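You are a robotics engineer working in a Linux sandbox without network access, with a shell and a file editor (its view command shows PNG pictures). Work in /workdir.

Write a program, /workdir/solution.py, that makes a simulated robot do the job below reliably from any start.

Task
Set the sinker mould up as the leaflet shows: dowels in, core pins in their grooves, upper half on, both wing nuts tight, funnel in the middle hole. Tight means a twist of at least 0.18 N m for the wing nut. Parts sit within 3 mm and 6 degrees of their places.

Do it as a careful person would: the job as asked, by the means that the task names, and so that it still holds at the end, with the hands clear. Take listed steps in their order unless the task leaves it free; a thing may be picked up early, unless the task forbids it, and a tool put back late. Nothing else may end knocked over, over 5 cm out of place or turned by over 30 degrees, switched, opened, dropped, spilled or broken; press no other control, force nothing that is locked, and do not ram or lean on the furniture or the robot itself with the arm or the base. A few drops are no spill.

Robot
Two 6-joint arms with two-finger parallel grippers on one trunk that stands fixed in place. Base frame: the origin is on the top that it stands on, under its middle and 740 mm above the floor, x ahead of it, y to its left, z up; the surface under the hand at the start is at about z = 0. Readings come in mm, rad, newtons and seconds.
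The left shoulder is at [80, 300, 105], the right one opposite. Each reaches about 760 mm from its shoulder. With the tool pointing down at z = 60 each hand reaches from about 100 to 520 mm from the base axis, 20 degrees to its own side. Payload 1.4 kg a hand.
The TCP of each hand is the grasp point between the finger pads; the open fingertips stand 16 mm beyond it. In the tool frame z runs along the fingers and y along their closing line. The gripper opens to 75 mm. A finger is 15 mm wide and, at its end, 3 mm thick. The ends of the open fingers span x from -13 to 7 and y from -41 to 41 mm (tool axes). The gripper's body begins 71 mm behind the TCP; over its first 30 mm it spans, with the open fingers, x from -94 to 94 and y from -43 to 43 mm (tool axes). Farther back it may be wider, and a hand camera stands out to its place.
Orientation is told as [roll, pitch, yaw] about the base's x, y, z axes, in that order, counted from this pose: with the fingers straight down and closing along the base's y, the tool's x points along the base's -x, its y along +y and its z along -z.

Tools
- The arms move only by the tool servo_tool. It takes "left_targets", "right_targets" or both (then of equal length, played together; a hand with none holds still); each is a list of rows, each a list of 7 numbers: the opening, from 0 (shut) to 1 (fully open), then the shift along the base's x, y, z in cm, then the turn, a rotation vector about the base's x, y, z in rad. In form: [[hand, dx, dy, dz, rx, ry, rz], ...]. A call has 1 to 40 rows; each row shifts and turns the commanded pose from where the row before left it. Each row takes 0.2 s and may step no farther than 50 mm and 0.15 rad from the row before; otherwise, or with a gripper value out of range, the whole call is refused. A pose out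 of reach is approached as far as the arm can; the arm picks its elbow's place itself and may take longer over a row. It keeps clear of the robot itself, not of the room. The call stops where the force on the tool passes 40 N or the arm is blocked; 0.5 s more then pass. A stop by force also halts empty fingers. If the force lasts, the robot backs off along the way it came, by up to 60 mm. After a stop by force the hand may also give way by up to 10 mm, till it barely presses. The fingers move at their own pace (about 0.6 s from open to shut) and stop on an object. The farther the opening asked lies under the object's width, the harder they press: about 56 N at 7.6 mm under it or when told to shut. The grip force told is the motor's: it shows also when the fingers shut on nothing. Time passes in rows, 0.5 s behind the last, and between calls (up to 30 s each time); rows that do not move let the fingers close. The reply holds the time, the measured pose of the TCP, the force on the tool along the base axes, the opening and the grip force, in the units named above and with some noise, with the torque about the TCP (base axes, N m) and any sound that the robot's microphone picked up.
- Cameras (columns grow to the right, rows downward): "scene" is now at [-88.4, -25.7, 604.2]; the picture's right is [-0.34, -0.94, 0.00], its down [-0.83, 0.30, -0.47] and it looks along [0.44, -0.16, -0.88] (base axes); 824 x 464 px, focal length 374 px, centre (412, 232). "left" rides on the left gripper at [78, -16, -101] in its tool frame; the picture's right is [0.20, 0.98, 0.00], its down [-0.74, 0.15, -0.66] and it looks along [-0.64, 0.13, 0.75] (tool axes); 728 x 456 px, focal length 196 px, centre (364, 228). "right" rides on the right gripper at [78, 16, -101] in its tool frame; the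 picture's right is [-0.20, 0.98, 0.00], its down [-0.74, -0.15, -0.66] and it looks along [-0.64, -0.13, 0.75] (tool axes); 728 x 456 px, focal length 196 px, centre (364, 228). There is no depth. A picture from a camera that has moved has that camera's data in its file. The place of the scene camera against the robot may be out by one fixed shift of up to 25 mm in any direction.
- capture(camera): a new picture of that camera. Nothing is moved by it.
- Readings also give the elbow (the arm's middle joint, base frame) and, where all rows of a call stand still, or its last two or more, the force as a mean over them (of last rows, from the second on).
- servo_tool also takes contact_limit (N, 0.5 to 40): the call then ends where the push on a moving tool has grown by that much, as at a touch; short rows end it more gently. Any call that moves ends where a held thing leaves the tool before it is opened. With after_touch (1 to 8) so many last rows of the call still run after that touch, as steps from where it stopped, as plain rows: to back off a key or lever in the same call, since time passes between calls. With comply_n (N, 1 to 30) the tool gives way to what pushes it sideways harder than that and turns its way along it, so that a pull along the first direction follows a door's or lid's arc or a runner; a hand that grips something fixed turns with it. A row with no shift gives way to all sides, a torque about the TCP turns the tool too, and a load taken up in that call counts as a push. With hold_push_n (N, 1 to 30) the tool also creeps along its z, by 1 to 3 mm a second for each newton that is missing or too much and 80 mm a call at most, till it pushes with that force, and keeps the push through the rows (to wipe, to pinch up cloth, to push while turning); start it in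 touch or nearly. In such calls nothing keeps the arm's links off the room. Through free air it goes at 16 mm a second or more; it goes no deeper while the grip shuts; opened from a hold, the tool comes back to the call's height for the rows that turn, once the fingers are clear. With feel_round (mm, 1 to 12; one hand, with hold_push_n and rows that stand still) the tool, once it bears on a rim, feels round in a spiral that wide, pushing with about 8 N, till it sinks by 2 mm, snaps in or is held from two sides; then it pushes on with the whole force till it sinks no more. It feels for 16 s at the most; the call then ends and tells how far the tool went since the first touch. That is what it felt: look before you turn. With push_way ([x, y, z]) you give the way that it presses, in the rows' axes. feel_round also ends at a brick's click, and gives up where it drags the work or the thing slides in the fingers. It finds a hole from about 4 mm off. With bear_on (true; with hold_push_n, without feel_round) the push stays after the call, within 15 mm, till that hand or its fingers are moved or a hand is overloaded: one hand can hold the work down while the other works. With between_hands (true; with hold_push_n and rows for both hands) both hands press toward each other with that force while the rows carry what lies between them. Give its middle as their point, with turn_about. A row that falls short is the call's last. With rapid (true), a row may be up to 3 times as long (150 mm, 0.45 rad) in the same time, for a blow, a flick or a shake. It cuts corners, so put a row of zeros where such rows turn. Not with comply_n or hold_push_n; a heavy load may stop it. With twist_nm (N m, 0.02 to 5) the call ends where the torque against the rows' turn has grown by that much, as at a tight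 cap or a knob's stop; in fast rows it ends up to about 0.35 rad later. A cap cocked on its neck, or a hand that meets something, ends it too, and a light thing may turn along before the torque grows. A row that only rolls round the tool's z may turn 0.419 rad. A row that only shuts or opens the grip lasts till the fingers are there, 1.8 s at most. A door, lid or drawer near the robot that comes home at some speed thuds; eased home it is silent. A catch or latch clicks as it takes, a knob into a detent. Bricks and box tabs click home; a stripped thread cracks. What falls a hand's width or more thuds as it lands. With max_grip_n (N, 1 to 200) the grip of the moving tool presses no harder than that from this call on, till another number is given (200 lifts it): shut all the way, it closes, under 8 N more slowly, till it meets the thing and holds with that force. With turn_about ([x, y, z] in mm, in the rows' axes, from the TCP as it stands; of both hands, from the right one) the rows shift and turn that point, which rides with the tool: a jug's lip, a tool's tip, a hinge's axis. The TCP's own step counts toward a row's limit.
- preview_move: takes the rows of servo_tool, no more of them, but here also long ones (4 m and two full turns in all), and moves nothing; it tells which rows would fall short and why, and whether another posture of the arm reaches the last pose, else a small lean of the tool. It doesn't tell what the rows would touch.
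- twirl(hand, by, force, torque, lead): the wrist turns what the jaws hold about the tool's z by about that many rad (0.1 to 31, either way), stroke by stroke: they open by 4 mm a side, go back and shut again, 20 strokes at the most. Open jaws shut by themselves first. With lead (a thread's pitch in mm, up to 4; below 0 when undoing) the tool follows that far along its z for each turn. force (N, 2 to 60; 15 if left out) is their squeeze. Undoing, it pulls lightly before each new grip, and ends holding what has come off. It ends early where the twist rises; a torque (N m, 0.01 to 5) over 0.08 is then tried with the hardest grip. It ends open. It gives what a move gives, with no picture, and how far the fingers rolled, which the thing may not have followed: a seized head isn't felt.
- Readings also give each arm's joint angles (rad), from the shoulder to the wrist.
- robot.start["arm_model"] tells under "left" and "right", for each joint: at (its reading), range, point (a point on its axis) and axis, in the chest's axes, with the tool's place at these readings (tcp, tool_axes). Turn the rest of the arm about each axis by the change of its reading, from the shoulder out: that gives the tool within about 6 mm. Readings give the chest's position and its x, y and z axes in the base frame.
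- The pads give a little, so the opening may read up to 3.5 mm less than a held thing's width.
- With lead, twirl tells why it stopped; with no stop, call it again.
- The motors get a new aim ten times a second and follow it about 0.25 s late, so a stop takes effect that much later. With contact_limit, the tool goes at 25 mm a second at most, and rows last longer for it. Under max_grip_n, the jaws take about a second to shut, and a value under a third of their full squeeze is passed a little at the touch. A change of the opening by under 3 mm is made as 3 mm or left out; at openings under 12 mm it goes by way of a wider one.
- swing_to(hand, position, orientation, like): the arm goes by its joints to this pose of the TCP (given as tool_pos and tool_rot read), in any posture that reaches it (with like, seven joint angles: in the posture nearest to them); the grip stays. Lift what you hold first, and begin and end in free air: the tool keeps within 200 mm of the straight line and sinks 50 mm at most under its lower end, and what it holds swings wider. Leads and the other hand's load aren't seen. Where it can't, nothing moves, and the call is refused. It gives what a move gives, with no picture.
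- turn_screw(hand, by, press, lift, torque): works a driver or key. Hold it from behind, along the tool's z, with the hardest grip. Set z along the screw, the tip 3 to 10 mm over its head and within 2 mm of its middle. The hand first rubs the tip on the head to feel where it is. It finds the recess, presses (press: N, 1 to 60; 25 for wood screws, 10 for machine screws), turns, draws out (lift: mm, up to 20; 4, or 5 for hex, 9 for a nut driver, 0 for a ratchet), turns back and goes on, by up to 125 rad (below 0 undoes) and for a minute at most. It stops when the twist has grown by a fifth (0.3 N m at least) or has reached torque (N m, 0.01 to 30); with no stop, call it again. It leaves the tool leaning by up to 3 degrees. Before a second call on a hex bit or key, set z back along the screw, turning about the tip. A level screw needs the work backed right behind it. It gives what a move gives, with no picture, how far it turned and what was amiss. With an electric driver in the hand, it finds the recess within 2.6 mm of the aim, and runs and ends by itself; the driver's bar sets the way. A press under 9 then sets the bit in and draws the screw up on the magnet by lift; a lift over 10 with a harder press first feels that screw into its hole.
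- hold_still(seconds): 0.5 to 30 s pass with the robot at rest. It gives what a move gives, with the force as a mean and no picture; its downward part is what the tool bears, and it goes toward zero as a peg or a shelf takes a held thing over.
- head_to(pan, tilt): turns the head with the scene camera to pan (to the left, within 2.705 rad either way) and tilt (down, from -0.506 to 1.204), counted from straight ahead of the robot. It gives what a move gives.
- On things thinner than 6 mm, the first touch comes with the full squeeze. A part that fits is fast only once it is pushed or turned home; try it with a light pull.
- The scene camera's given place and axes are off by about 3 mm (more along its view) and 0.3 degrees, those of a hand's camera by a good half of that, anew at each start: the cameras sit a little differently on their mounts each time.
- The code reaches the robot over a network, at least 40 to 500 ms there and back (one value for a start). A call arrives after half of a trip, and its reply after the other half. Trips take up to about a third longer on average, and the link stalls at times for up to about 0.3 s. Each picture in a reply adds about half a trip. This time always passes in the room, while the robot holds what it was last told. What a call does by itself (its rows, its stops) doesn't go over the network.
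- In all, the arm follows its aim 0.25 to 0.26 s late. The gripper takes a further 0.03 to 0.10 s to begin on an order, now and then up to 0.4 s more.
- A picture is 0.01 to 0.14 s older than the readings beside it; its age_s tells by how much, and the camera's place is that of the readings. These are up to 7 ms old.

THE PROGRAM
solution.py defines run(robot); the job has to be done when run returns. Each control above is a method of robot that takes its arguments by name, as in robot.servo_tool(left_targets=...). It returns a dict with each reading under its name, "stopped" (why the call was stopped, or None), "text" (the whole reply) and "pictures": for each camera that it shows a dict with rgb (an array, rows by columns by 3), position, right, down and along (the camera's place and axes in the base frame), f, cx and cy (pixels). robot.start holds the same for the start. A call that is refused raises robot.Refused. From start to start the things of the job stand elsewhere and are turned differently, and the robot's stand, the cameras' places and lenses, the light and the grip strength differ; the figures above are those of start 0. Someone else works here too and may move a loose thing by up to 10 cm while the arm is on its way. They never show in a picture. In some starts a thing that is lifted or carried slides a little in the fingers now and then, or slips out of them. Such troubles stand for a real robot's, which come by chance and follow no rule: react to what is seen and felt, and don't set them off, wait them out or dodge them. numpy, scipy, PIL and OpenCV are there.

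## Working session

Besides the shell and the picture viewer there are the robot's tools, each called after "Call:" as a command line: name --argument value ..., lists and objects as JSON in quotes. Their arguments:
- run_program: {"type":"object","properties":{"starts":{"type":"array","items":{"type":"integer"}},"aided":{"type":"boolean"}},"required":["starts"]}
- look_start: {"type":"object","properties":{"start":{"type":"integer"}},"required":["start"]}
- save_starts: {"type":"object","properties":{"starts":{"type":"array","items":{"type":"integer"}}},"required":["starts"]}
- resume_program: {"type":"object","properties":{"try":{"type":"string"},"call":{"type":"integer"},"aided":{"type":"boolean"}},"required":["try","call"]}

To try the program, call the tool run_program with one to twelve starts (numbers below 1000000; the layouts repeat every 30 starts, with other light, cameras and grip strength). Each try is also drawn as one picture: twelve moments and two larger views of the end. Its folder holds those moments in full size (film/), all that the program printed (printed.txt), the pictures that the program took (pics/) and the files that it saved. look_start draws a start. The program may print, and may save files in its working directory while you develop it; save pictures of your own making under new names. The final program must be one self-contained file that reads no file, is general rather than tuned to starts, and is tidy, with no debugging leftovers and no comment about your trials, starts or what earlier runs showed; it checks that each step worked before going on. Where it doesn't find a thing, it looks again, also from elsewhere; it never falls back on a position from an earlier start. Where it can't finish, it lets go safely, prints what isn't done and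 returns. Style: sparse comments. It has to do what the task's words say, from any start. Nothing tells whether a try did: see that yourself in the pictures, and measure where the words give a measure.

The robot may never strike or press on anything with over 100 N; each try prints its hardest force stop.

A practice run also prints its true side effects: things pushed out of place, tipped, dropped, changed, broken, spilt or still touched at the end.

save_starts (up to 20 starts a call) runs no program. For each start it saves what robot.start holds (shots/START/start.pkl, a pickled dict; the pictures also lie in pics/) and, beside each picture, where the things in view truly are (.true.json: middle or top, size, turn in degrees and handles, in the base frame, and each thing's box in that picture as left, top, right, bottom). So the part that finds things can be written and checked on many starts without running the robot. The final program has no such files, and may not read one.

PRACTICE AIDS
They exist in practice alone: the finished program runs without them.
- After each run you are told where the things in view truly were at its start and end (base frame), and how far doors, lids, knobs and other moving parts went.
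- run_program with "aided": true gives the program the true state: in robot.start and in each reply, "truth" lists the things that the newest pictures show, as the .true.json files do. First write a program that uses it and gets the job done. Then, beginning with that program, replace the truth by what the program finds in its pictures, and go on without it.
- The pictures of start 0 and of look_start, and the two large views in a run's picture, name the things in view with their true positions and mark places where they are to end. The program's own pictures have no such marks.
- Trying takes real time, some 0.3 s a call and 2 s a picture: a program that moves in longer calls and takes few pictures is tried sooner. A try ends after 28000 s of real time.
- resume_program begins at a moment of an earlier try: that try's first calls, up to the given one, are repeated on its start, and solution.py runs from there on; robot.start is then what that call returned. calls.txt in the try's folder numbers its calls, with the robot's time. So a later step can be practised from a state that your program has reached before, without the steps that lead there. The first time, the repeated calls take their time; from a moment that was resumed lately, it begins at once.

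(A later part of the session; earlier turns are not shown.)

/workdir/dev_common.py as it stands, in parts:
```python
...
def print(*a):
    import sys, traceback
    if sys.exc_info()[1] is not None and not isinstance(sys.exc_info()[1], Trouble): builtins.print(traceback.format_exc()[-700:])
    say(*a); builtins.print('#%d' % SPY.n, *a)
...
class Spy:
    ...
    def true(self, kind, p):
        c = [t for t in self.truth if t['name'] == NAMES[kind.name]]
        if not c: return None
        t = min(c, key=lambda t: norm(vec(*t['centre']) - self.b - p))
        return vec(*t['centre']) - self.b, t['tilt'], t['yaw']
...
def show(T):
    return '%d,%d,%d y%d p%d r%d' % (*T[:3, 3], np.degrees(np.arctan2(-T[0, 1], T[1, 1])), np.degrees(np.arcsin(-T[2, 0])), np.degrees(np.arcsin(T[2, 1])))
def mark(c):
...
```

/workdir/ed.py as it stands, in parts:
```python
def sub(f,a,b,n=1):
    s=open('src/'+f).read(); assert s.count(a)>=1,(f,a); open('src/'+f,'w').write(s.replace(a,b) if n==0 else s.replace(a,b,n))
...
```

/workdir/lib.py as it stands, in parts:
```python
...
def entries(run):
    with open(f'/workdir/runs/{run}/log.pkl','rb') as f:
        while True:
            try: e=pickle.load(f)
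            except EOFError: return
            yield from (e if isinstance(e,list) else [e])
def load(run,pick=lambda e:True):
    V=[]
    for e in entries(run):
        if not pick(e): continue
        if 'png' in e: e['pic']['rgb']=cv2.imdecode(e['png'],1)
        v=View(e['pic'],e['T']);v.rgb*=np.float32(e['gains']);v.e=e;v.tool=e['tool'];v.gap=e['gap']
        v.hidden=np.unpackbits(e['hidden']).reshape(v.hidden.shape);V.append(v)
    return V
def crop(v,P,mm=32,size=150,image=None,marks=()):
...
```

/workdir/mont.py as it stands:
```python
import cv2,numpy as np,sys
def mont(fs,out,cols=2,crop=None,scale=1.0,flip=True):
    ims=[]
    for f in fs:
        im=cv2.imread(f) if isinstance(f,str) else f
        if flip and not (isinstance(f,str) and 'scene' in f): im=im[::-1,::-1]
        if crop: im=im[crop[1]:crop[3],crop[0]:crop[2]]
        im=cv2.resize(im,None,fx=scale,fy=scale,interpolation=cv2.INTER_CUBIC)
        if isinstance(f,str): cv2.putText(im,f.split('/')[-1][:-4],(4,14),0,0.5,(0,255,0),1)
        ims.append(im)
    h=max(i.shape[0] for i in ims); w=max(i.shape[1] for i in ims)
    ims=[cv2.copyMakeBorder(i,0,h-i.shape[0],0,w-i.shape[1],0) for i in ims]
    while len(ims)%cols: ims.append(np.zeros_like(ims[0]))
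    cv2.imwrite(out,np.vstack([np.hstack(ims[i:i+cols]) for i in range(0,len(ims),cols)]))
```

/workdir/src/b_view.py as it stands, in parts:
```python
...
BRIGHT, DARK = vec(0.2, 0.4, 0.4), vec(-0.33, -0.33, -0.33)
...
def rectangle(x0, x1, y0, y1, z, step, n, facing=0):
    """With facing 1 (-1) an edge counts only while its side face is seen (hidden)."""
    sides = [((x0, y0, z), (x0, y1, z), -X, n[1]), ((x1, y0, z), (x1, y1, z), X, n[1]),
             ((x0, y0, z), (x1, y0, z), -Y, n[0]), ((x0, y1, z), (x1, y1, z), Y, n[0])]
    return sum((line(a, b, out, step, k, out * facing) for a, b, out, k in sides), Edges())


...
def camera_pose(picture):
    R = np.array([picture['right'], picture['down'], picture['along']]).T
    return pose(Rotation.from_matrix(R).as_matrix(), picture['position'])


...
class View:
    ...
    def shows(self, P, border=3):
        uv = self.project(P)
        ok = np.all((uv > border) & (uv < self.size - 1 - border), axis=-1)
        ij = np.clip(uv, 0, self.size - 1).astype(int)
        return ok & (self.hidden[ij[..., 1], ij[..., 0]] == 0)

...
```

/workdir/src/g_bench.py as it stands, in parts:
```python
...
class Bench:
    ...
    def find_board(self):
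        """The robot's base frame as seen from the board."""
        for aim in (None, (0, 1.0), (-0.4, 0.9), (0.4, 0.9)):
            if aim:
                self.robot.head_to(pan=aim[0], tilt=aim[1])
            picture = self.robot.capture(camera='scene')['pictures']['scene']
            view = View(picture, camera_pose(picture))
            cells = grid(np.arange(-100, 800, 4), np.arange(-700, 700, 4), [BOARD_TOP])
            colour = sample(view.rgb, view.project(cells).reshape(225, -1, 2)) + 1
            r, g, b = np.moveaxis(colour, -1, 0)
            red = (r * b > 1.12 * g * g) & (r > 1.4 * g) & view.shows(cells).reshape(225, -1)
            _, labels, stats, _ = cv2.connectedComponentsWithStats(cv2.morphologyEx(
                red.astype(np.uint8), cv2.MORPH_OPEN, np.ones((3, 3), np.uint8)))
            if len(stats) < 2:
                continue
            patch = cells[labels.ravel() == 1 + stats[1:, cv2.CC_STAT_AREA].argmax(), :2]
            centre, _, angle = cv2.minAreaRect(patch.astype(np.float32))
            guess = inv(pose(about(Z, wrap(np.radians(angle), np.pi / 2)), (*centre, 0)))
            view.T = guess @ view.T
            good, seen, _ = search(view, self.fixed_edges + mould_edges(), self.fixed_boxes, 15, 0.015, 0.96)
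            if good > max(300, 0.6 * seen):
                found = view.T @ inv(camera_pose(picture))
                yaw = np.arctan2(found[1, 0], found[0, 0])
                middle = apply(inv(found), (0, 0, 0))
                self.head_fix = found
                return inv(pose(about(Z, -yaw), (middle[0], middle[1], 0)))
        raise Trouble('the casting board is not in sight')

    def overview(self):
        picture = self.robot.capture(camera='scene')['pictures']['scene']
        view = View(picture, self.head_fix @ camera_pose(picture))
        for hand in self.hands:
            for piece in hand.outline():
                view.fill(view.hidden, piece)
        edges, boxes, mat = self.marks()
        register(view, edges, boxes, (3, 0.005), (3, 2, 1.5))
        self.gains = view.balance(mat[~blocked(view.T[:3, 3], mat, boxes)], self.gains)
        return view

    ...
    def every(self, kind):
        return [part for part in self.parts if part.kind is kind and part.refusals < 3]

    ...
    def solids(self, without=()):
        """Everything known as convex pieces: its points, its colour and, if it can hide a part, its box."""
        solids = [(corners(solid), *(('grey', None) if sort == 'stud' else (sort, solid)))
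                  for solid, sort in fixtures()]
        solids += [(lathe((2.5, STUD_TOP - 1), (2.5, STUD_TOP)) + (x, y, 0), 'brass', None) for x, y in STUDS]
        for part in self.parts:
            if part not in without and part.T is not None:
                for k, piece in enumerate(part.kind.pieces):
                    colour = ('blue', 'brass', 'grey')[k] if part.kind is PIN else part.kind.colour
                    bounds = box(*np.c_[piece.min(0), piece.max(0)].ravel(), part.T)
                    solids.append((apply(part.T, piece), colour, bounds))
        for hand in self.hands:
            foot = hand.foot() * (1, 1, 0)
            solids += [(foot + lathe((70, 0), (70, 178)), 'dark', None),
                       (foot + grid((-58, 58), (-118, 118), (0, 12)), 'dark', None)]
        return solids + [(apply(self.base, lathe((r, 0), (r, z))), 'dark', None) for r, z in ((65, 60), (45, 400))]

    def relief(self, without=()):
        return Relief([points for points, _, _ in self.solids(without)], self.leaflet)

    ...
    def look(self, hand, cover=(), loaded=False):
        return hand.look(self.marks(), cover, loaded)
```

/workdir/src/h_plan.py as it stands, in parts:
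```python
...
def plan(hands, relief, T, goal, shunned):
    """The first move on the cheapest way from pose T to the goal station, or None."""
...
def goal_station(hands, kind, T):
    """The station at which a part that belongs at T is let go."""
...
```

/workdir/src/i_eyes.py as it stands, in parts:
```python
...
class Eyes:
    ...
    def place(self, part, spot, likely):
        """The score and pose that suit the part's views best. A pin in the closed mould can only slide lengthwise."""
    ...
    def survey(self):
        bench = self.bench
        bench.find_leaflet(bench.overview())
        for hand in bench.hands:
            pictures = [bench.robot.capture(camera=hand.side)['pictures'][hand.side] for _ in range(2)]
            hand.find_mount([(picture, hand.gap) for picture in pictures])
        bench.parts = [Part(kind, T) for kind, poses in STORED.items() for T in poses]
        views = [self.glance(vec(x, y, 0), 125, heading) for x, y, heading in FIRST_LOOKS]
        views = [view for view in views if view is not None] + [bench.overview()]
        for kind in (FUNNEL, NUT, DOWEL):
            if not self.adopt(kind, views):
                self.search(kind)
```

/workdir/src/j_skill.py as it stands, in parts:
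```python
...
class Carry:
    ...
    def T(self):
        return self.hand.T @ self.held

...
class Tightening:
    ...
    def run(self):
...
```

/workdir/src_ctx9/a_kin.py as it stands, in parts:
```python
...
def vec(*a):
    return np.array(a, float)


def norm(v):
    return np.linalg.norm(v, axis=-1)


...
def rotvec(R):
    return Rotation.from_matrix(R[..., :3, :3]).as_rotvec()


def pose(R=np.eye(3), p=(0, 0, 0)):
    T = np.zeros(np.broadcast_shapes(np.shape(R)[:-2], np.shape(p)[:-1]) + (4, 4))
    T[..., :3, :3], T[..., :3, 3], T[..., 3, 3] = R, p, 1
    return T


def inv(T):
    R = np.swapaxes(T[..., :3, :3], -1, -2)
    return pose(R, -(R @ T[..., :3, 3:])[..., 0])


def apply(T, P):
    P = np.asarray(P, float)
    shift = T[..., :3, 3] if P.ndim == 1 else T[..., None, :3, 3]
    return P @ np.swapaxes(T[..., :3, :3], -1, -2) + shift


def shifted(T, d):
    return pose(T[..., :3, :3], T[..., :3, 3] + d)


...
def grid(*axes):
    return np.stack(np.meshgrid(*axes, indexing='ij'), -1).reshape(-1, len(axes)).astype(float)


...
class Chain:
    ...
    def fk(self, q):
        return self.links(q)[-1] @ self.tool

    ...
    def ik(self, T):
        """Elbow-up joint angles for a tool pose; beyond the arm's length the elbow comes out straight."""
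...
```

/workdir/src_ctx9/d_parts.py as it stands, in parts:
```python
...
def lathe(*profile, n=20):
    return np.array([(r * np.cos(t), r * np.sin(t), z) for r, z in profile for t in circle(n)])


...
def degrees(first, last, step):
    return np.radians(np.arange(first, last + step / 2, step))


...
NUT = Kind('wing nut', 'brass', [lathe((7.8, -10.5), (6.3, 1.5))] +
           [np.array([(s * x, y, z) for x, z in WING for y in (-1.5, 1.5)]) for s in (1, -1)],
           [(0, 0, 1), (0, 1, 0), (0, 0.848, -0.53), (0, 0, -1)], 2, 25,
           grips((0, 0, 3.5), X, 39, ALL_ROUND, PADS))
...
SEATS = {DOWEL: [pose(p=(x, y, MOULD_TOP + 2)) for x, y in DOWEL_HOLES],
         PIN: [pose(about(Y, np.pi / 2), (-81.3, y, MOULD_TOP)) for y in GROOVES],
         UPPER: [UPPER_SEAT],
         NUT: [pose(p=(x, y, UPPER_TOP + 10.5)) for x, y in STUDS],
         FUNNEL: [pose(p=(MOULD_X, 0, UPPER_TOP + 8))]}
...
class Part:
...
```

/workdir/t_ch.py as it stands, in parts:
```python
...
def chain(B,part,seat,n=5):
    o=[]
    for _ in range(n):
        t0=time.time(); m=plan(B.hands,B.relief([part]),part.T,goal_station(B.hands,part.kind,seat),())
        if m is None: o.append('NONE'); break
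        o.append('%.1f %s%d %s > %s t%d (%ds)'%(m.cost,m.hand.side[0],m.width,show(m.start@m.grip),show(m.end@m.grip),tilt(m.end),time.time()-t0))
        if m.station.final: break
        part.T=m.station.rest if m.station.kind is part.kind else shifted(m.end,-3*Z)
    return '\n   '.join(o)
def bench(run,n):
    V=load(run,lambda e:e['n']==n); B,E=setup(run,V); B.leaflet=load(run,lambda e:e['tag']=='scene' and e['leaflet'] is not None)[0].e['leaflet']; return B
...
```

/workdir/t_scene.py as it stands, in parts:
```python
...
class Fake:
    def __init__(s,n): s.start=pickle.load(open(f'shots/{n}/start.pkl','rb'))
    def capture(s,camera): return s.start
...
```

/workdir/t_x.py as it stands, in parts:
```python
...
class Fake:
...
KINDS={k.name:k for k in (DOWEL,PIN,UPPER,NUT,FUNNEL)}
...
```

```bash
cd /workdir && for r in 024_start1 030_start61 041_start241; do echo == $r; grep -n "PLAN wing\|Setback\|examine wing" runs/$r/notes.txt | cut -c1-150 | head -24; done; cat t_x.py | head -50; ls runs/042_start301/pics | sed -n '1,8p'; cat runs/042_start301/pics/$(ls runs/042_start301/pics | grep json | sed -n 5p)
```

```text
== 024_start1
3:#28 examine wing nut 0.85 [ 130.5 -248.5   21.8] t90 | err [ 1.5  0.5 -0.2] t90
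4:#30 examine wing nut 0.85 [ 129.4 -248.4   21.8] t90 | err [ 0.4  0.6 -0.2] t90
5:#32 examine wing nut 0.86 [-163.3 -195.6    7.8] t90 | err [ 0.7 -0.6 -0.2] t90
6:#34 examine wing nut 0.87 [-163.6 -195.5    7.8] t90 | err [ 0.4 -0.5 -0.2] t90
24:Setback: the dowel is not where it was.
138:#361 examine wing nut 0.85 [-163.5 -194.6    7.8] t90 | err [ 0.5  0.4 -0.2] t90
139:#363 examine wing nut 0.85 [-163.4 -194.9    7.7] t90 | err [ 0.6  0.1 -0.3] t90
140:PLAN wing nut 20.5 right 30.0 -167,-199,27 y0 p0 r0 -> 61,-245,44 y57 p0 r0 False
145:Setback: the fingers closed to 0 mm on the wing nut.
146:#376 examine wing nut 0.61 [-162.4 -166.2    7.8] t89 | err [ 0.6  0.8 -0.2] t90
147:#378 examine wing nut 0.65 [-162.5 -166.4    7.7] t91 | err [ 0.5  0.6 -0.3] t90
148:#380 examine wing nut 0.70 [-162.7 -167.1    7.7] t91 | err [ 0.3 -0.1 -0.3] t90
149:PLAN wing nut 20.2 right 26.0 -171,-169,27 y-30 p0 r0 -> 61,-248,44 y50 p0 r0 False
157:#404 examine wing nut 0.82 [  55.4 -236.6   21.8] t91 | err [ 0.4 -0.6 -0.2] t90
158:#406 examine wing nut 0.82 [  54.8 -236.4   21.8] t92 | err [-0.2 -0.4 -0.2] t90
159:PLAN wing nut 11.3 right 39 50,-243,30 y58 p37 r0 -> 59,-234,37 y90 p-32 r0 False
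165:Setback: the right hand was stopped: stopped in row 16 (right hand): the held thing left the tool; the commanded pose is now the measured one.
166:#424 examine wing nut 0.82 [  44.1 -243.3   24.5] t0 | err [ 1.1 -0.3 -0.5] t0
167:#426 examine wing nut 0.77 [  43.6 -243.2   24.5] t0 | err [ 0.6 -0.2 -0.5] t0
168:PLAN wing nut 8.5 right 39 43,-243,35 y-4 p0 r0 -> -60,-85,105 y-14 p0 r0 True
178:#452 examine wing nut 0.86 [-59.8 -84.8  87.3] t0 | err [ 0.2  0.2 -0.7] t0
179:#454 examine wing nut 0.81 [-60.  -84.7  87.5] t0 | err [-0.   0.3 -0.5] t0
199:#600 examine wing nut 0.88 [-59.8 -84.9  80.9] t0 | err [ 0.2  0.1 -0.1] t0
200:#602 examine wing nut 0.86 [-59.9 -84.7  80.5] t0 | err [ 0.1  0.3 -0.5] t0
== 030_start61
4:#37 examine wing nut 0.87 [ 129.6 -248.7   21.8] t90 | err [ 0.6  0.3 -0.2] t90
5:#39 examine wing nut 0.86 [ 129.7 -248.4   21.8] t90 | err [ 0.7  0.6 -0.2] t90
6:#41 examine wing nut 0.79 [-163.6 -196.1    8.1] t90 | err [ 0.4 -1.1  0.1] t90
7:#43 examine wing nut 0.78 [-163.8 -196.     8.1] t90 | err [ 0.2 -1.   0.1] t90
25:Setback: the dowel is not where it was.
132:#332 examine wing nut 0.79 [-163.5 -195.4    7.2] t90 | err [ 0.5 -0.4 -0.8] t90
133:#334 examine wing nut 0.79 [-163.5 -195.7    7.4] t90 | err [ 0.5 -0.7 -0.6] t90
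134:PLAN wing nut 24.9 right 32.0 -163,-199,27 y0 p0 r0 -> 63,-242,42 y56 p0 r0 False
142:#358 examine wing nut 0.83 [  58.2 -239.9   21.8] t90 | err [ 0.2  0.1 -0.2] t90
143:#360 examine wing nut 0.84 [  58.1 -240.    21.8] t90 | err [ 0.1 -0.  -0.2] t90
144:PLAN wing nut 11.4 right 39 57,-248,30 y86 p37 r0 -> 59,-234,37 y90 p-32 r0 False
154:#397 examine wing nut 0.77 [  62.7 -234.8   24.5] t0 | err [ 1.7  1.2 -0.5] t0
155:#399 examine wing nut 0.79 [  62.  -235.4   24.6] t0 | err [ 1.   0.6 -0.4] t0
156:PLAN wing nut 5.3 right 39 61,-235,35 y-76 p0 r0 -> -60,-85,105 y-14 p0 r0 True
166:#425 examine wing nut 0.85 [-59.8 -84.9  86.9] t0 | err [ 0.2  0.1 -0.1] t0
167:#427 examine wing nut 0.81 [-60.  -84.9  87.2] t0 | err [0.  0.1 0.2] t0
186:#567 examine wing nut 0.87 [-60.  -84.9  80.7] t0 | err [ 0.   0.1 -0.3] t0
187:#569 examine wing nut 0.85 [-60.  -84.9  80.6] t0 | err [ 0.   0.1 -0.4] t0
188:#571 examine wing nut 0.82 [ 126.8 -247.7   21.8] t89 | err [-0.2  0.3 -0.2] t90
189:#573 examine wing nut 0.83 [ 127.8 -247.6   21.8] t89 | err [ 0.8  0.4 -0.2] t90
190:PLAN wing nut 15.7 right 39 128,-241,30 y84 p-14 r0 -> -63,26,91 y60 p55 r0 False
196:Setback: the right hand was stopped: stopped in row 6 (right hand): the held thing left the tool; the commanded pose is now the measured one.
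197:#591 examine wing nut none
198:#593 examine wing nut none
== 041_start241
3:#37 examine wing nut 0.88 [ 130.  -248.6   21.8] t90 | err [ 1.   0.4 -0.2] t90
4:#39 examine wing nut 0.86 [ 129.8 -248.3   21.8] t90 | err [ 0.8  0.7 -0.2] t90
5:#41 examine wing nut 0.87 [-164.  -195.9    7.8] t90 | err [ 0.  -0.9 -0.2] t90
6:#43 examine wing nut 0.86 [-163.9 -195.7    7.8] t90 | err [ 0.1 -0.7 -0.2] t90
107:#294 examine wing nut 0.84 [-164.1 -195.8    7.8] t90 | err [-0.1 -0.8 -0.2] t90
108:#296 examine wing nut 0.84 [-163.9 -195.8    7.8] t90 | err [ 0.1 -0.8 -0.2] t90
109:PLAN wing nut 33.4 right 16.0 -166,-188,23 y150 p0 r0 -> 87,-131,39 y27 p0 r0 False
118:#324 examine wing nut 0.83 [  74.9 -130.3   21.8] t91 | err [-1.1 -0.3 -0.2] t90
119:#326 examine wing nut 0.82 [  76.1 -130.4   21.7] t91 | err [ 0.1 -0.4 -0.3] t90
120:PLAN wing nut 11.1 right 39 74,-124,31 y106 p-22 r0 -> 80,-137,35 y90 p47 r0 False
130:#363 examine wing nut 0.85 [  79.9 -132.7   24.5] t0 | err [-0.1  0.3 -0.5] t0
131:#365 examine wing nut 0.82 [  80.2 -133.2   24.6] t0 | err [ 0.2 -0.2 -0.4] t0
132:PLAN wing nut 4.6 right 39 80,-133,35 y97 p0 r0 -> -60,-85,105 y-14 p0 r0 True
142:#391 examine wing nut 0.84 [-59.9 -84.9  87.2] t0 | err [0.1 0.1 0.2] t0
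143:#393 examine wing nut 0.78 [-60.  -84.9  87. ] t0 | err [ 0.   0.1 -0. ] t0
199:#532 examine wing nut 0.84 [-60.  -84.9  80.8] t0 | err [-0.   0.1 -0.2] t0
200:#534 examine wing nut 0.81 [-60.  -84.8  80.7] t0 | err [-0.   0.2 -0.3] t0
201:#536 examine wing nut 0.82 [ 127.3 -248.5   21.8] t89 | err [ 0.3 -0.5 -0.2] t90
202:#538 examine wing nut 0.85 [ 127.9 -248.2   21.7] t91 | err [ 0.9 -0.2 -0.3] t90
203:PLAN wing nut 15.1 right 39 128,-244,31 y79 p-7 r0 -> -64,24,89 y60 p62 r0 False
212:#563 examine wing nut 0.75 [-60.9  26.2  81.5] t0 | err [ 0.1 -0.8  0.5] t0
213:#565 examine wing nut 0.82 [-61.   26.2  81.5] t0 | err [ 0.  -0.8  0.5] t0
214:PLAN wing nut 6.5 left 39 -60,26,91 y53 p0 r0 -> -60,85,105 y-134 p0 r0 True
225:#609 examine wing nut 0.83 [-60.1  84.9  86.9] t0 | err [-0.1 -0.1 -0.1] t0
exec(open('lib.py').read())
import sys,time
class Fake:
    def __init__(s,n): s.start=pickle.load(open(f'shots/{n%30}/start.pkl','rb'))
    def capture(s,camera): return s.start
    def head_to(s,**k): print('head')
KINDS={k.name:k for k in (DOWEL,PIN,UPPER,NUT,FUNNEL)}
NAMES = {'funnel': 'pouring funnel', 'wing nut': 'wing nut', 'dowel': 'steel dowel', 'core pin': 'core pin', 'upper half': 'upper mould half'}
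def note(*a): pass
def setup(run,V):
    B=Bench(Fake(int(run.split('start')[1]))); B.leaflet=None
    B.parts=[Part(KINDS[k],T) for k,T in V[-1].e['parts']]
    return B,Eyes(B)
def redo(run,ns,name,P,ims=None,likely=False):
    V=load(run,lambda e:e['n'] in ns); B,E=setup(run,V); kind=KINDS[name]
    part=min([p for p in B.every(kind) if p.T is not None],key=lambda p:norm(p.place-P))
    t0=time.time(); vs=E.clear_views(part,V); sc,T=locate(vs,kind,part.mark,B.relief([part]),[part.T]*likely)
    t=min([t for t in V[-1].e['truth'] if t['name']==NAMES[name]],key=lambda t:norm(t['centre']-P))
    print(ns,name,'%.2f'%sc,T[:3,3]-t['centre'],np.degrees(np.arccos(T[2,2])).round(),t['tilt'],'t%.1f'%(time.time()-t0))
    if ims is not None:
        for v in vs: ims.append(crop(v,apply(T,kind.mark),30,200,marks=[outline(v,coloured(kind,T)).point])); ims.append(crop(v,apply(T,kind.mark),30,200,likeness(v,kind)*180+(v.hidden>0)*70))
    return T
if __name__=='__main__':
    ims=[];r='023_start0'
    redo(r,(507,509),'core pin',vec(-73,160,28),ims); redo(r,(666,668),'core pin',vec(42,160,28)); redo(r,(661,663),'core pin',vec(-83,-50,52))
    redo(r,(1228,1230),'wing nut',vec(-60,-85,88),ims); redo(r,(1374,1376),'wing nut',vec(-60,-85,81),ims); redo(r,(1378,1380),'wing nut',vec(-60,-85,81),ims)
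    redo(r,(503,505),'dowel',vec(-76,68,54)); redo(r,(1164,1166),'upper half',vec(-60,0,61))
    mont(ims,'pics/m.png',4,None,1,False)
000_left.json
000_left.png
000_right.json
000_right.png
000_scene.json
000_scene.png
001_scene.json
001_scene.png
{"position": [-77.8, -17.3, 611.7], "right": [-0.2054, -0.9787, 0.0], "down": [-0.8178, 0.1717, -0.5494], "along": [0.5376, -0.1129, -0.8356], "f": 284.4, "cx": 412.0, "cy": 232.0, "age_s": 0.035}
```

```bash
cd /workdir && sed -n '/^def entries/,$p' lib.py | tail -22; cat > t_b.py <<'E'
exec(open('t_x.py').read().split("if __name__")[0])
import glob
for n in range(0,30):
    B=Bench(Fake(n)); import json
    tr=json.load(open(glob.glob(f'shots/{n}/pics/*scene.true.json')[0]))
    tr=tr if isinstance(tr,list) else tr.get('things',tr)
    b=[t for t in tr if t['name']=='casting board'][0]
    print(n,B.base[:3,3]+vec(*b['centre'][:2],0),np.degrees(rotvec(B.base))[2].round(2),B.hands[0].chain.point[0])
E
python3 t_b.py
```

```text
def entries(run):
    with open(f'/workdir/runs/{run}/log.pkl','rb') as f:
        while True:
            try: e=pickle.load(f)
            except EOFError: return
            yield from (e if isinstance(e,list) else [e])
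def load(run,pick=lambda e:True):
    V=[]
    for e in entries(run):
        if not pick(e): continue
        if 'png' in e: e['pic']['rgb']=cv2.imdecode(e['png'],1)
        v=View(e['pic'],e['T']);v.rgb*=np.float32(e['gains']);v.e=e;v.tool=e['tool'];v.gap=e['gap']
        v.hidden=np.unpackbits(e['hidden']).reshape(v.hidden.shape);V.append(v)
    return V
def crop(v,P,mm=32,size=150,image=None,marks=()):
    c=v.project(vec(*P)); d=apply(inv(v.T),vec(*P))[2]; k=size/(2*mm*v.f/d)
    M=np.array([[k,0,size/2-c[0]*k],[0,k,size/2-c[1]*k]])
    im=cv2.warpAffine(np.clip(v.rgb[:,:,::-1]*1.2 if image is None else image,0,255).astype('u1'),M,(size,size),flags=cv2.INTER_CUBIC)
    if im.ndim==2: im=cv2.cvtColor(im,cv2.COLOR_GRAY2BGR)
    for i,m in enumerate(marks):
        for u in v.project(m): cv2.circle(im,tuple(np.clip(np.round((M@[*u,1])*16),-1e6,1e6).astype(int)),8,[(0,255,0),(255,0,255),(255,255,0)][i%3],-1,cv2.LINE_AA,4)
    return im[::-1,::-1].copy() if v.tool is not None else im
0 [0.31 5.17 0.  ] 0.04 [  59.9 -300.1   64.1]
1 [-12.97   4.72   0.  ] -0.16 [  60.1 -300.    64.1]
2 [-11.6    3.74   0.  ] -0.0 [  60.  -299.9   64.2]
3 [-13.27  -2.99   0.  ] 0.05 [  60.1 -300.    64. ]
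4 [ -6.29 -10.17   0.  ] -0.06 [  60.  -299.9   64.1]
5 [13.65 -3.92  0.  ] 0.03 [  60.  -299.9   64.1]
6 [9.99 2.32 0.  ] -0.12 [  60.2 -300.1   64.3]
7 [ 0.19 12.96  0.  ] -0.03 [  60.  -300.1   64.2]
8 [ 4.56 -5.63  0.  ] -0.16 [  60.  -300.    64.1]
9 [ -1.52 -11.19   0.  ] 0.26 [  60.1 -300.    64.2]
10 [-17.84   2.03   0.  ] 0.15 [  60.1 -299.8   64.3]
11 [-8.72  6.91  0.  ] -0.32 [  60.  -300.1   64. ]
12 [-17.21   2.     0.  ] -0.12 [  60.  -299.9   64.1]
13 [6.47 3.36 0.  ] 0.13 [  59.9 -299.9   64.1]
14 [ -2.38 -11.98   0.  ] 0.22 [  59.8 -300.    64. ]
15 [13.23  3.11  0.  ] 0.05 [  60.  -299.9   64. ]
16 [8.33 1.96 0.  ] 0.29 [  60.  -300.    63.9]
17 [-9.59  6.33  0.  ] 0.03 [  60.2 -299.8   64.3]
18 [ 0.46 -8.93  0.  ] 0.09 [  60.1 -299.8   64.1]
19 [-13.59  -8.92   0.  ] 0.07 [  60.2 -300.1   64. ]
20 [-4.97  3.76  0.  ] -0.04 [  60.  -299.9   64.2]
21 [-6.43 13.66  0.  ] 0.13 [  60.1 -300.    64. ]
22 [ 2.69 12.98  0.  ] 0.25 [  60.  -300.1   64.1]
23 [-0.62 -3.73  0.  ] -0.08 [  60.1 -300.1   64.2]
24 [-4.36  8.43  0.  ] 0.04 [  60.1 -300.1   64.1]
25 [-15.66   1.75   0.  ] -0.34 [  60.1 -300.1   63.9]
26 [-20.46   2.73   0.  ] -0.13 [  60.1 -299.9   64.1]
27 [-18.24   7.64   0.  ] 0.21 [  60.  -300.    64.2]
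28 [17.28 -0.44  0.  ] 0.07 [  60.  -300.1   64.2]
29 [  0.06 -12.69   0.  ] -0.17 [  60. -300.   64.]
```

Call:
save_starts --starts '[301]'

```text
shots/301: start.pkl, pics/000_scene.true.json, pics/000_right.true.json, pics/000_left.true.json
```

```bash
cd /workdir && ls -d runs/041* runs/039*; grep -n "foot()\|\.base\b" src/*.py | cut -c1-170
```

```text
runs/039_start199
runs/039_start210
runs/039_start213
runs/039_start217
runs/039_start225
runs/039_start232
runs/039_start238
runs/041_start241
runs/041_start243
runs/041_start245
runs/041_start246
runs/041_start250
runs/041_start261
runs/041_start263
src/f_hand.py:11:        self.robot, self.side, self.base = robot, side, base
src/f_hand.py:85:                    foot[:3, 3:] = np.cross(np.eye(3), M[:3, 3] - self.foot()).T
src/f_hand.py:90:                self.frame = nudged(pose(p=self.foot()), self.errors[:6]) @ pose(p=-self.foot()) @ self.base
src/f_hand.py:96:        return apply(self.base, self.chain.point[0])
src/f_hand.py:101:        joints = [apply(self.base @ L, p) for L, p in zip(links, [*self.chain.point[:4], self.chain.wrist])]
src/g_bench.py:13:        self.base = self.find_board()
src/g_bench.py:14:        self.hands = [Hand(robot, side, self.base) for side in ('right', 'left')]
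src/g_bench.py:106:            foot = hand.foot() * (1, 1, 0)
src/g_bench.py:109:        return solids + [(apply(self.base, lathe((r, 0), (r, z))), 'dark', None) for r, z in ((65, 60), (45, 400))]
src/g_bench.py:141:                inward = unit((hand.foot() - T[:3, 3]) * (1, 1, 0))
src/h_plan.py:42:    T, outward = T[k], (T[k, :3, 3] - hand.foot()) * (1, 1, 0)
src/h_plan.py:44:    shoulder = hand.foot() * (1, 1, 0) + 20 * unit(outward) + 90 * Z
src/h_plan.py:78:    P = P[level & (P[:, 2] < BOARD_TOP + 1) & (norm(P - hands[0].base[:3, 3]) > 190)]
src/h_plan.py:79:    reach = np.array([norm((P - hand.foot())[:, :2]) for hand in hands])
src/h_plan.py:222:    yaws = np.arctan2(*(stud - hand.foot())[1::-1]) + degrees(-180, 180, 5)
src/i_eyes.py:35:        for hand in sorted(bench.hands, key=lambda hand: norm(hand.foot() - point) - 80 * (not hand.parked)):
src/j_skill.py:229:        self.hand = min(turners(self.bench.hands, self.seat), key=lambda hand: norm(hand.foot() - self.seat))
```

Call:
save_starts --starts '[241,243,245,246,250,261,263,199,210,213]'

```text
shots/241: start.pkl, pics/000_scene.true.json, pics/000_right.true.json, pics/000_left.true.json
shots/243: start.pkl, pics/000_scene.true.json, pics/000_right.true.json, pics/000_left.true.json
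shots/245: start.pkl, pics/000_scene.true.json, pics/000_right.true.json, pics/000_left.true.json
shots/246: start.pkl, pics/000_scene.true.json, pics/000_right.true.json, pics/000_left.true.json
shots/250: start.pkl, pics/000_scene.true.json, pics/000_right.true.json, pics/000_left.true.json
shots/261: start.pkl, pics/000_scene.true.json, pics/000_right.true.json, pics/000_left.true.json
shots/263: start.pkl, pics/000_scene.true.json, pics/000_right.true.json, pics/000_left.true.json
shots/199: start.pkl, pics/000_scene.true.json, pics/000_right.true.json, pics/000_left.true.json
shots/210: start.pkl, pics/000_scene.true.json, pics/000_right.true.json, pics/000_left.true.json
shots/213: start.pkl, pics/000_scene.true.json, pics/000_right.true.json, pics/000_left.true.json
```

```bash
cd /workdir && cat > t_fr.py <<'E'
exec(open('t_x.py').read().split("if __name__")[0])
import json
class Rep(Fake):
    def __init__(s,n): s.start=pickle.load(open(f'shots/{n}/start.pkl','rb')); s.pic=None
    def capture(s,camera): return s.start if s.pic is None else {'pictures':{camera:s.pic}}
def replay(run,upto=120,verbose=True):
    n=int(run.split('start')[1]); R=Rep(n); B=Bench(R)
    tr=json.load(open(f'shots/{n}/pics/000_scene.true.json')); tr=tr if isinstance(tr,list) else tr.get('things',tr)
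    b=vec(*[t for t in tr if t['name']=='casting board'][0]['centre'][:2],0)
    H={h.side:h for h in B.hands}; out=[]
    for e in entries(run):
        if e['n']>upto: break
        if e['tag']=='scene':
            if e['leaflet'] is not None: B.leaflet=e['leaflet']
            continue
        if e['tag'] not in H or 'held' in e: continue
        h=H[e['tag']]; e['pic']['rgb']=cv2.imdecode(e['png'],1); R.pic=e['pic']
        h.mount=inv(e['tool'])@e['T']; h.read=camera_pose(e['pic'])@inv(h.told_mount); h.q=h.chain.ik(h.read); h.gap=e['gap']
        B.parts=[Part(KINDS[k],T) for k,T in e['parts']]
        B.look(h)
        if len(h.sightings) in (5,12,25,40): out.append('%s%d %s'%(h.side[0],len(h.sightings),(apply(h.frame,h.chain.point[0])+b-h.chain.point[0])[:2].round(1)))
    if verbose: print(run,(B.base[:3,3]+b)[:2].round(1),'|',*out)
    return B
if __name__=='__main__':
    for r in sys.argv[1:]: replay(r,250)
E
for r in 041_start241 041_start243 041_start245 041_start246 041_start250 041_start261 041_start263 039_start199 039_start210 039_start213; do python3 t_fr.py $r & done; wait; nproc
```

```text
039_start213 [-8.2 -8.2] | l5 [10.9 -2.9] r5 [ 1.5 -0.3] r12 [1.1 1. ] l12 [11.4 -3. ] l25 [11.5 -3. ]
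041_start245 [10.7 -8.7] | l5 [-21.1  -4.9] r5 [3.9 0.5] r12 [3.2 0.6] l12 [-20.4  -3.7] l25 [-20.   -3.6]
041_start246 [-9.9 -9.2] | l5 [-6.5 -0.3] r5 [15.3 -2.2] r12 [13.8 -1.4] l12 [-5.8 -1.4] l25 [-6.2 -1.3]
041_start241 [-19.3   3.1] | l5 [-16.5   0.9] r5 [18.  -0.2] r12 [17.2 -0.4] l12 [-16.6   1.6] l25 [-16.3   1.3]
039_start210 [-14.8   0.9] | l5 [ 9.6 -1.8] r5 [0.3 1.3] r12 [-0.5  1.6] l12 [ 9.6 -2.9] r25 [0.2 1.6] l25 [ 9.9 -2.3]
041_start250 [-17.4   4.9] | l5 [-14.3  -0.1] r5 [-2.8  1.2] r12 [-4.6  1.6] r25 [-3.5  1.9] l12 [-14.8  -0.2] l25 [-14.7  -0.6]
041_start261 [ 0.5 12.9] | l5 [ 8.7 -0.2] r5 [ 0.1 -1. ] r12 [ 0.7 -0.2] r25 [ 1.1 -0.7] l12 [7.6 0.8]
041_start243 [-15.2  -1.8] | l5 [10.6 -2.5] r5 [1.5 0.8] r12 [0.5 1. ] l12 [11.6 -2.4] l25 [11.8 -2.4]
041_start263 [ -7.2 -10.9] | l5 [4.9 0.6] r5 [-0.4 -3.1] r12 [-0.4 -2.9] l12 [5.9 1.8] l25 [6.5 1.5]
039_start199 [-17.4   4.6] | l5 [-0.6  8.5] r5 [-25.2  -0.5] r12 [-27.6   0.1] l12 [-0.9  8.8] l25 [-0.3  8.7]
2
```

```bash
cd /workdir && cat > t_fr2.py <<'E'
exec(open('t_fr.py').read().split("if __name__")[0])
for run in sys.argv[1:]:
    n=int(run.split('start')[1]); B=replay(run,36,False)
    tr=json.load(open(f'shots/{n}/pics/000_scene.true.json')); tr=tr if isinstance(tr,list) else tr.get('things',tr)
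    b=vec(*[t for t in tr if t['name']=='casting board'][0]['centre'][:2],0)
    o=[]
    for h in B.hands:
        d=np.array([T[:3,3]-h.chain.fk(q)[:3,3]+b for q,T,W in h.sightings])
        o.append('%s %s sd %s foot %s yaw %.1f j1 %.1f'%(h.side[0],d.mean(0).round(1),d.std(0).round(1),(apply(h.frame,h.chain.point[0])+b-h.chain.point[0])[:2].round(0),np.degrees(rotvec(h.frame))[2],np.degrees(h.errors[6])))
    print(n,*o)
E
python3 t_fr2.py 041_start241 041_start243 041_start245 041_start246 041_start250 & python3 t_fr2.py 041_start261 041_start263 039_start199 039_start210 039_start213; wait
```

```text
Traceback (most recent call last):
Traceback (most recent call last):
  File "/workdir/t_fr2.py", line 1, in <module>
    exec(open('t_fr.py').read().split("if __name__")[0])
    ~~~~^^^^^^^^^^^^^^^^^^^^^^^^^^^^^^^^^^^^^^^^^^^^^^^^
  File "<string>", line 1
    exec(open('t_x.py').read().split("
                                     ^
SyntaxError: unterminated string literal (detected at line 1)
  File "/workdir/t_fr2.py", line 1, in <module>
    exec(open('t_fr.py').read().split("if __name__")[0])
    ~~~~^^^^^^^^^^^^^^^^^^^^^^^^^^^^^^^^^^^^^^^^^^^^^^^^
  File "<string>", line 1
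    exec(open('t_x.py').read().split("
                                     ^
SyntaxError: unterminated string literal (detected at line 1)
```

```bash
cd /workdir && sed -i "1s/.*/exec(open('t_fr.py').read().rsplit('if __name__',1)[0])/" t_fr2.py; python3 t_fr2.py 041_start241 041_start243 041_start245 041_start246 041_start250 & python3 t_fr2.py 041_start261 041_start263 039_start199 039_start210 039_start213; wait
```

```text
241 r [ 1.  -7.5 -1.2] sd [4.  4.4 2. ] foot [17. -0.] yaw -0.1 j1 -0.4 l [-4.4 -9.9  1.2] sd [3.4 3.9 3.5] foot [-16.   1.] yaw -0.1 j1 0.4
243 r [ 0.4 -0.6 -1.5] sd [0.8 0.8 1. ] foot [0. 2.] yaw -0.2 j1 0.4 l [ 2.1  5.7 -2.4] sd [3.7 1.9 2.4] foot [11. -3.] yaw -0.5 j1 0.1
245 r [ 0.4 -1.  -0.1] sd [1.  1.1 0.5] foot [3. 1.] yaw -0.0 j1 0.1 l [ -3.7 -12.9   1.2] sd [3.1 5.1 3.8] foot [-21.  -5.] yaw 0.1 j1 -0.4
246 r [ 0.6 -6.2 -1.9] sd [2.7 4.5 2.1] foot [14. -2.] yaw -0.1 j1 -0.5 l [-1.4 -3.4  0.9] sd [1.2 2.4 2.4] foot [-7. -0.] yaw -0.4 j1 1.1
250 r [0.6 0.4 0.1] sd [0.5 1.9 1. ] foot [-5.  2.] yaw 0.1 j1 0.3 l [-3.  -7.   0.9] sd [2.  3.9 3.4] foot [-14.  -0.] yaw -0.2 j1 0.2
261 r [-0.2  0.6 -0.2] sd [0.6 0.7 0.6] foot [ 0. -1.] yaw -0.0 j1 0.0 l [ 2.3  6.7 -5.8] sd [1.6 1.8 2.6] foot [ 9. -0.] yaw 0.2 j1 -0.4
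263 r [-0.7 -0.2 -0.6] sd [1.5 1.3 1.1] foot [-0. -3.] yaw 0.2 j1 -0.1 l [ 0.9  4.1 -1.3] sd [1.2 1.2 1.6] foot [5. 1.] yaw 0.2 j1 0.1
199 r [-2.9 10.3  0.8] sd [1.7 4.8 2.8] foot [-27.  -1.] yaw 0.1 j1 -0.1 l [-2.7  1.1 -1.1] sd [2.9 2.6 1.8] foot [-1.  8.] yaw 0.3 j1 -0.3
210 r [ 0.1 -0.3  0.1] sd [1.1 0.7 0.7] foot [-1.  1.] yaw -0.0 j1 0.0 l [ 3.5  5.4 -1.7] sd [2.6 1.2 1.3] foot [10. -2.] yaw -0.2 j1 0.2
213 r [ 0.4 -0.5 -2.1] sd [0.4 0.8 1. ] foot [1. 1.] yaw 0.3 j1 -0.0 l [ 2.4  5.5 -3.4] sd [3.7 1.8 2.2] foot [11. -3.] yaw -0.0 j1 0.6
```

```bash
cd /workdir && cat > t_ft.py <<'E'
exec(open('t_fr.py').read().rsplit('if __name__',1)[0])
ims=[]
for run in ['041_start241','039_start199','041_start245']:
    n=int(run.split('start')[1])
    tr=json.load(open(f'shots/{n}/pics/000_scene.true.json')); tr=tr if isinstance(tr,list) else tr.get('things',tr)
    b=vec(*[t for t in tr if t['name']=='casting board'][0]['centre'][:2],0)
    V=load(run,lambda e:e['n']<45)
    for s in (1,-1):
        foot=vec(60,300*s,0)-b
        rect=rectangle(-58,58,-118,118,12,DARK,(20,40)).point+foot
        ring=lathe((40,60),(40,12),n=40)+foot
        c=[v for v in V if v.shows(foot+vec(40,-100*s,12))]
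        if not c: continue
        v=min(c,key=lambda v:norm(v.T[:3,3]-foot)/v.f+5*(v.tool is not None))
        ims.append(crop(v,foot+vec(0,-40*s,0),150,420,marks=[rect,ring]))
mont(ims,'pics/m.png',2,None,1,False)
E
python3 t_ft.py
```

```text
(no output)
```

View /workdir/pics/m.png

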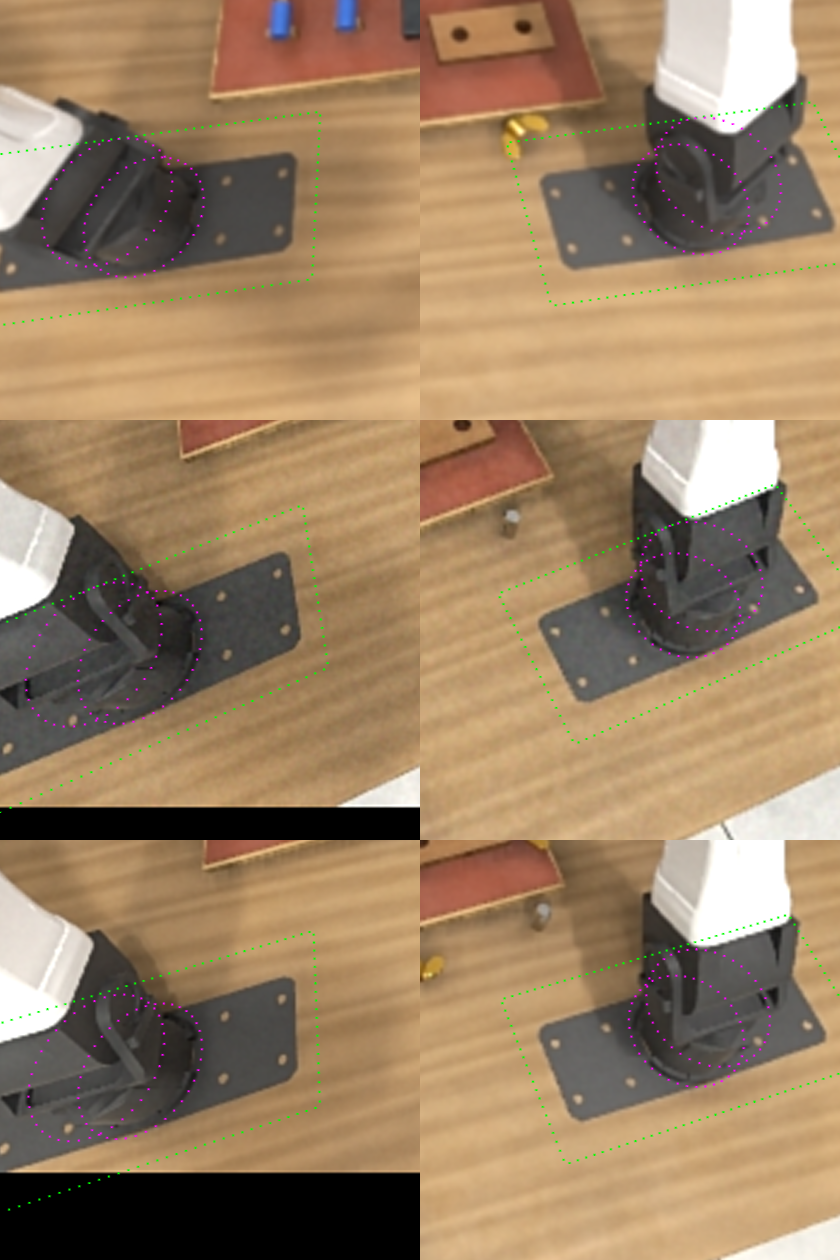

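```bash
cd /workdir && cat t_cov.py | head -40; cat > t_ft2.py <<'E'
exec(open('t_fr.py').read().rsplit('if __name__',1)[0])
ims=[]
for run in ['041_start241','041_start250']:
    n=int(run.split('start')[1])
    tr=json.load(open(f'shots/{n}/pics/000_scene.true.json')); tr=tr if isinstance(tr,list) else tr.get('things',tr)
    b=vec(*[t for t in tr if t['name']=='casting board'][0]['centre'][:2],0)
    V=load(run,lambda e:e['n']<45 or 290<e['n']<300 and n==241)
    foot=vec(60,-300,0)-b
    rect=rectangle(-36,36,-100,100,2,DARK,(20,40)).point+foot
    c=[v for v in V if v.shows(foot+vec(30,90,2))]
    for v in sorted(c,key=lambda v:norm(v.T[:3,3]-foot-vec(30,90,0))/v.f)[:3]:
        ims.append(crop(v,foot+vec(20,70,0),70,330,marks=[rect]))
mont(ims,'pics/m.png',3,None,1,False)
E
python3 t_ft2.py
```

```text
from t_ch import *
import glob
runs=sorted(d.split('/')[-1] for d in glob.glob('runs/03[045]_start*'))
for run in runs:
    try:
        es=entries(run); ns=[e['n'] for e in es][-2:]
        if run=='035_start110': ns=(897,899)
        V=load(run,lambda e:e['n'] in ns); B=bench(run,ns[-1]); E=Eyes(B)
    except Exception as ex: print(run,ex); continue
    for p in B.every(UPPER): p.done=True
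    o=[]
    for p,seat in zip(sorted(B.every(PIN),key=lambda p:p.place[1]),SEATS[PIN]):
        p.groove=seat; p.views=V
        ok=E.confirm(p,V)
        sc,T=E.place(p,p.mark,[])
        t=min([t for t in V[-1].e['truth'] if t['name']=='core pin'] or [dict(centre=0*Z)],key=lambda t:abs(t['centre'][1]-p.place[1]))['centre']
        o.append('%d %.2f %.1f/%.1f/%.1f'%(ok,sc,p.place[0],T[0,3],t[0]))
    print(run,' | '.join(o))
```

View /workdir/pics/m.png

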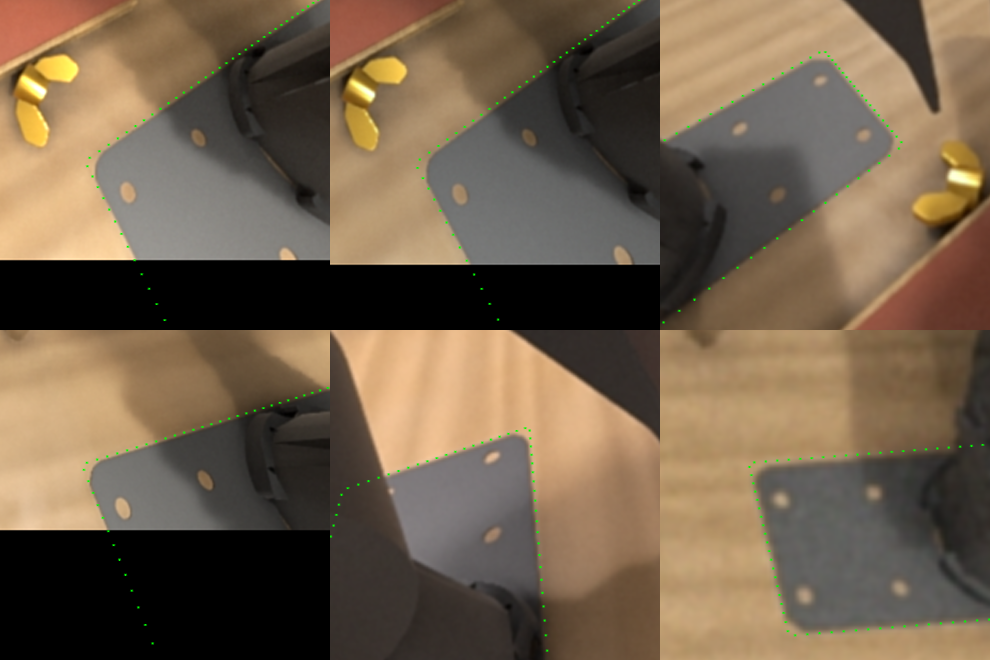

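```bash
cd /workdir && python3 - <<'E'
from ed import *
sub('g_bench.py',"(foot + grid((-58, 58), (-118, 118), (0, 12)), 'dark', None)]","(foot + grid((-41, 41), (-109, 109), (0, 2)), 'dark', None)]")
sub('g_bench.py',"    def overview(self):",'''    def find_feet(self):
        """Place the robot anew by its hands, whose readings are truer than the head's."""
        offsets = [np.array([(T - self.base @ hand.chain.fk(q))[:3, 3] for q, T, _ in hand.sightings])
                   for hand in self.hands if len(hand.sightings) > 2]
        if offsets:
            shift = np.average([d.mean(0) for d in offsets], 0, [1 / (d.var(0).sum() + 2) for d in offsets]) * (1, 1, 0)
            self.base = shifted(self.base, shift)
            for hand in self.hands:
                hand.base, hand.errors[:3] = self.base, hand.errors[:3] - shift

    def overview(self):''')
sub('i_eyes.py',"        views = [view for view in views if view is not None] + [bench.overview()]\n","        bench.find_feet()\n        views = [view for view in views if view is not None] + [bench.overview()]\n")
E
cat > t_nf.py <<'E'
exec(open('t_fr.py').read().rsplit('if __name__',1)[0])
def show(T): return '%d,%d,%d y%d p%d r%d' % (*T[:3, 3], np.degrees(np.arctan2(-T[0, 1], T[1, 1])), np.degrees(np.arcsin(-T[2, 0])), np.degrees(np.arcsin(T[2, 1])))
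run='041_start241'
B=replay(run,36,False); f0=[h.frame.copy() for h in B.hands]; print(B.base[:3,3]); B.find_feet(); print(B.base[:3,3])
for h in B.hands: B.look
e=[e for e in entries(run) if e['n']==296][0]
B.parts=[Part(KINDS[k],T) for k,T in e['parts']]
p=min(B.every(NUT),key=lambda p:p.place[0])
for d in [(0,0),(4,0),(-4,0),(0,9),(4,9),(3,18),(0,-9)]:
    base=pose(p=(-290+d[0],d[1],0)); B.base=base
    for h in B.hands: h.base=base
    for seat in SEATS[NUT][1:]:
        t0=time.time(); m=plan(B.hands,B.relief([p]),p.T,goal_station(B.hands,NUT,seat),())
        print(d,'NONE' if m is None else '%.1f %s%d %s > %s'%(m.cost,m.hand.side[0],m.width,show(m.start@m.grip),show(m.end@m.grip)),int(time.time()-t0))
E
python3 t_nf.py
```

```text
[-309.33    3.1    -0.  ]
[-291.78   -9.31    0.  ]
(0, 0) 33.3 r18 -175,-179,17 y119 p0 r0 > 28,-8,33 y-31 p0 r0 3
(4, 0) NONE 3
(-4, 0) 33.0 r18 -175,-179,17 y119 p0 r0 > 28,-8,33 y-31 p0 r0 2
(0, 9) NONE 2
(4, 9) NONE 2
(3, 18) NONE 2
(0, -9) 29.5 l16 -168,-187,26 y-30 p30 r0 > 120,340,27 y28 p30 r0 3
```

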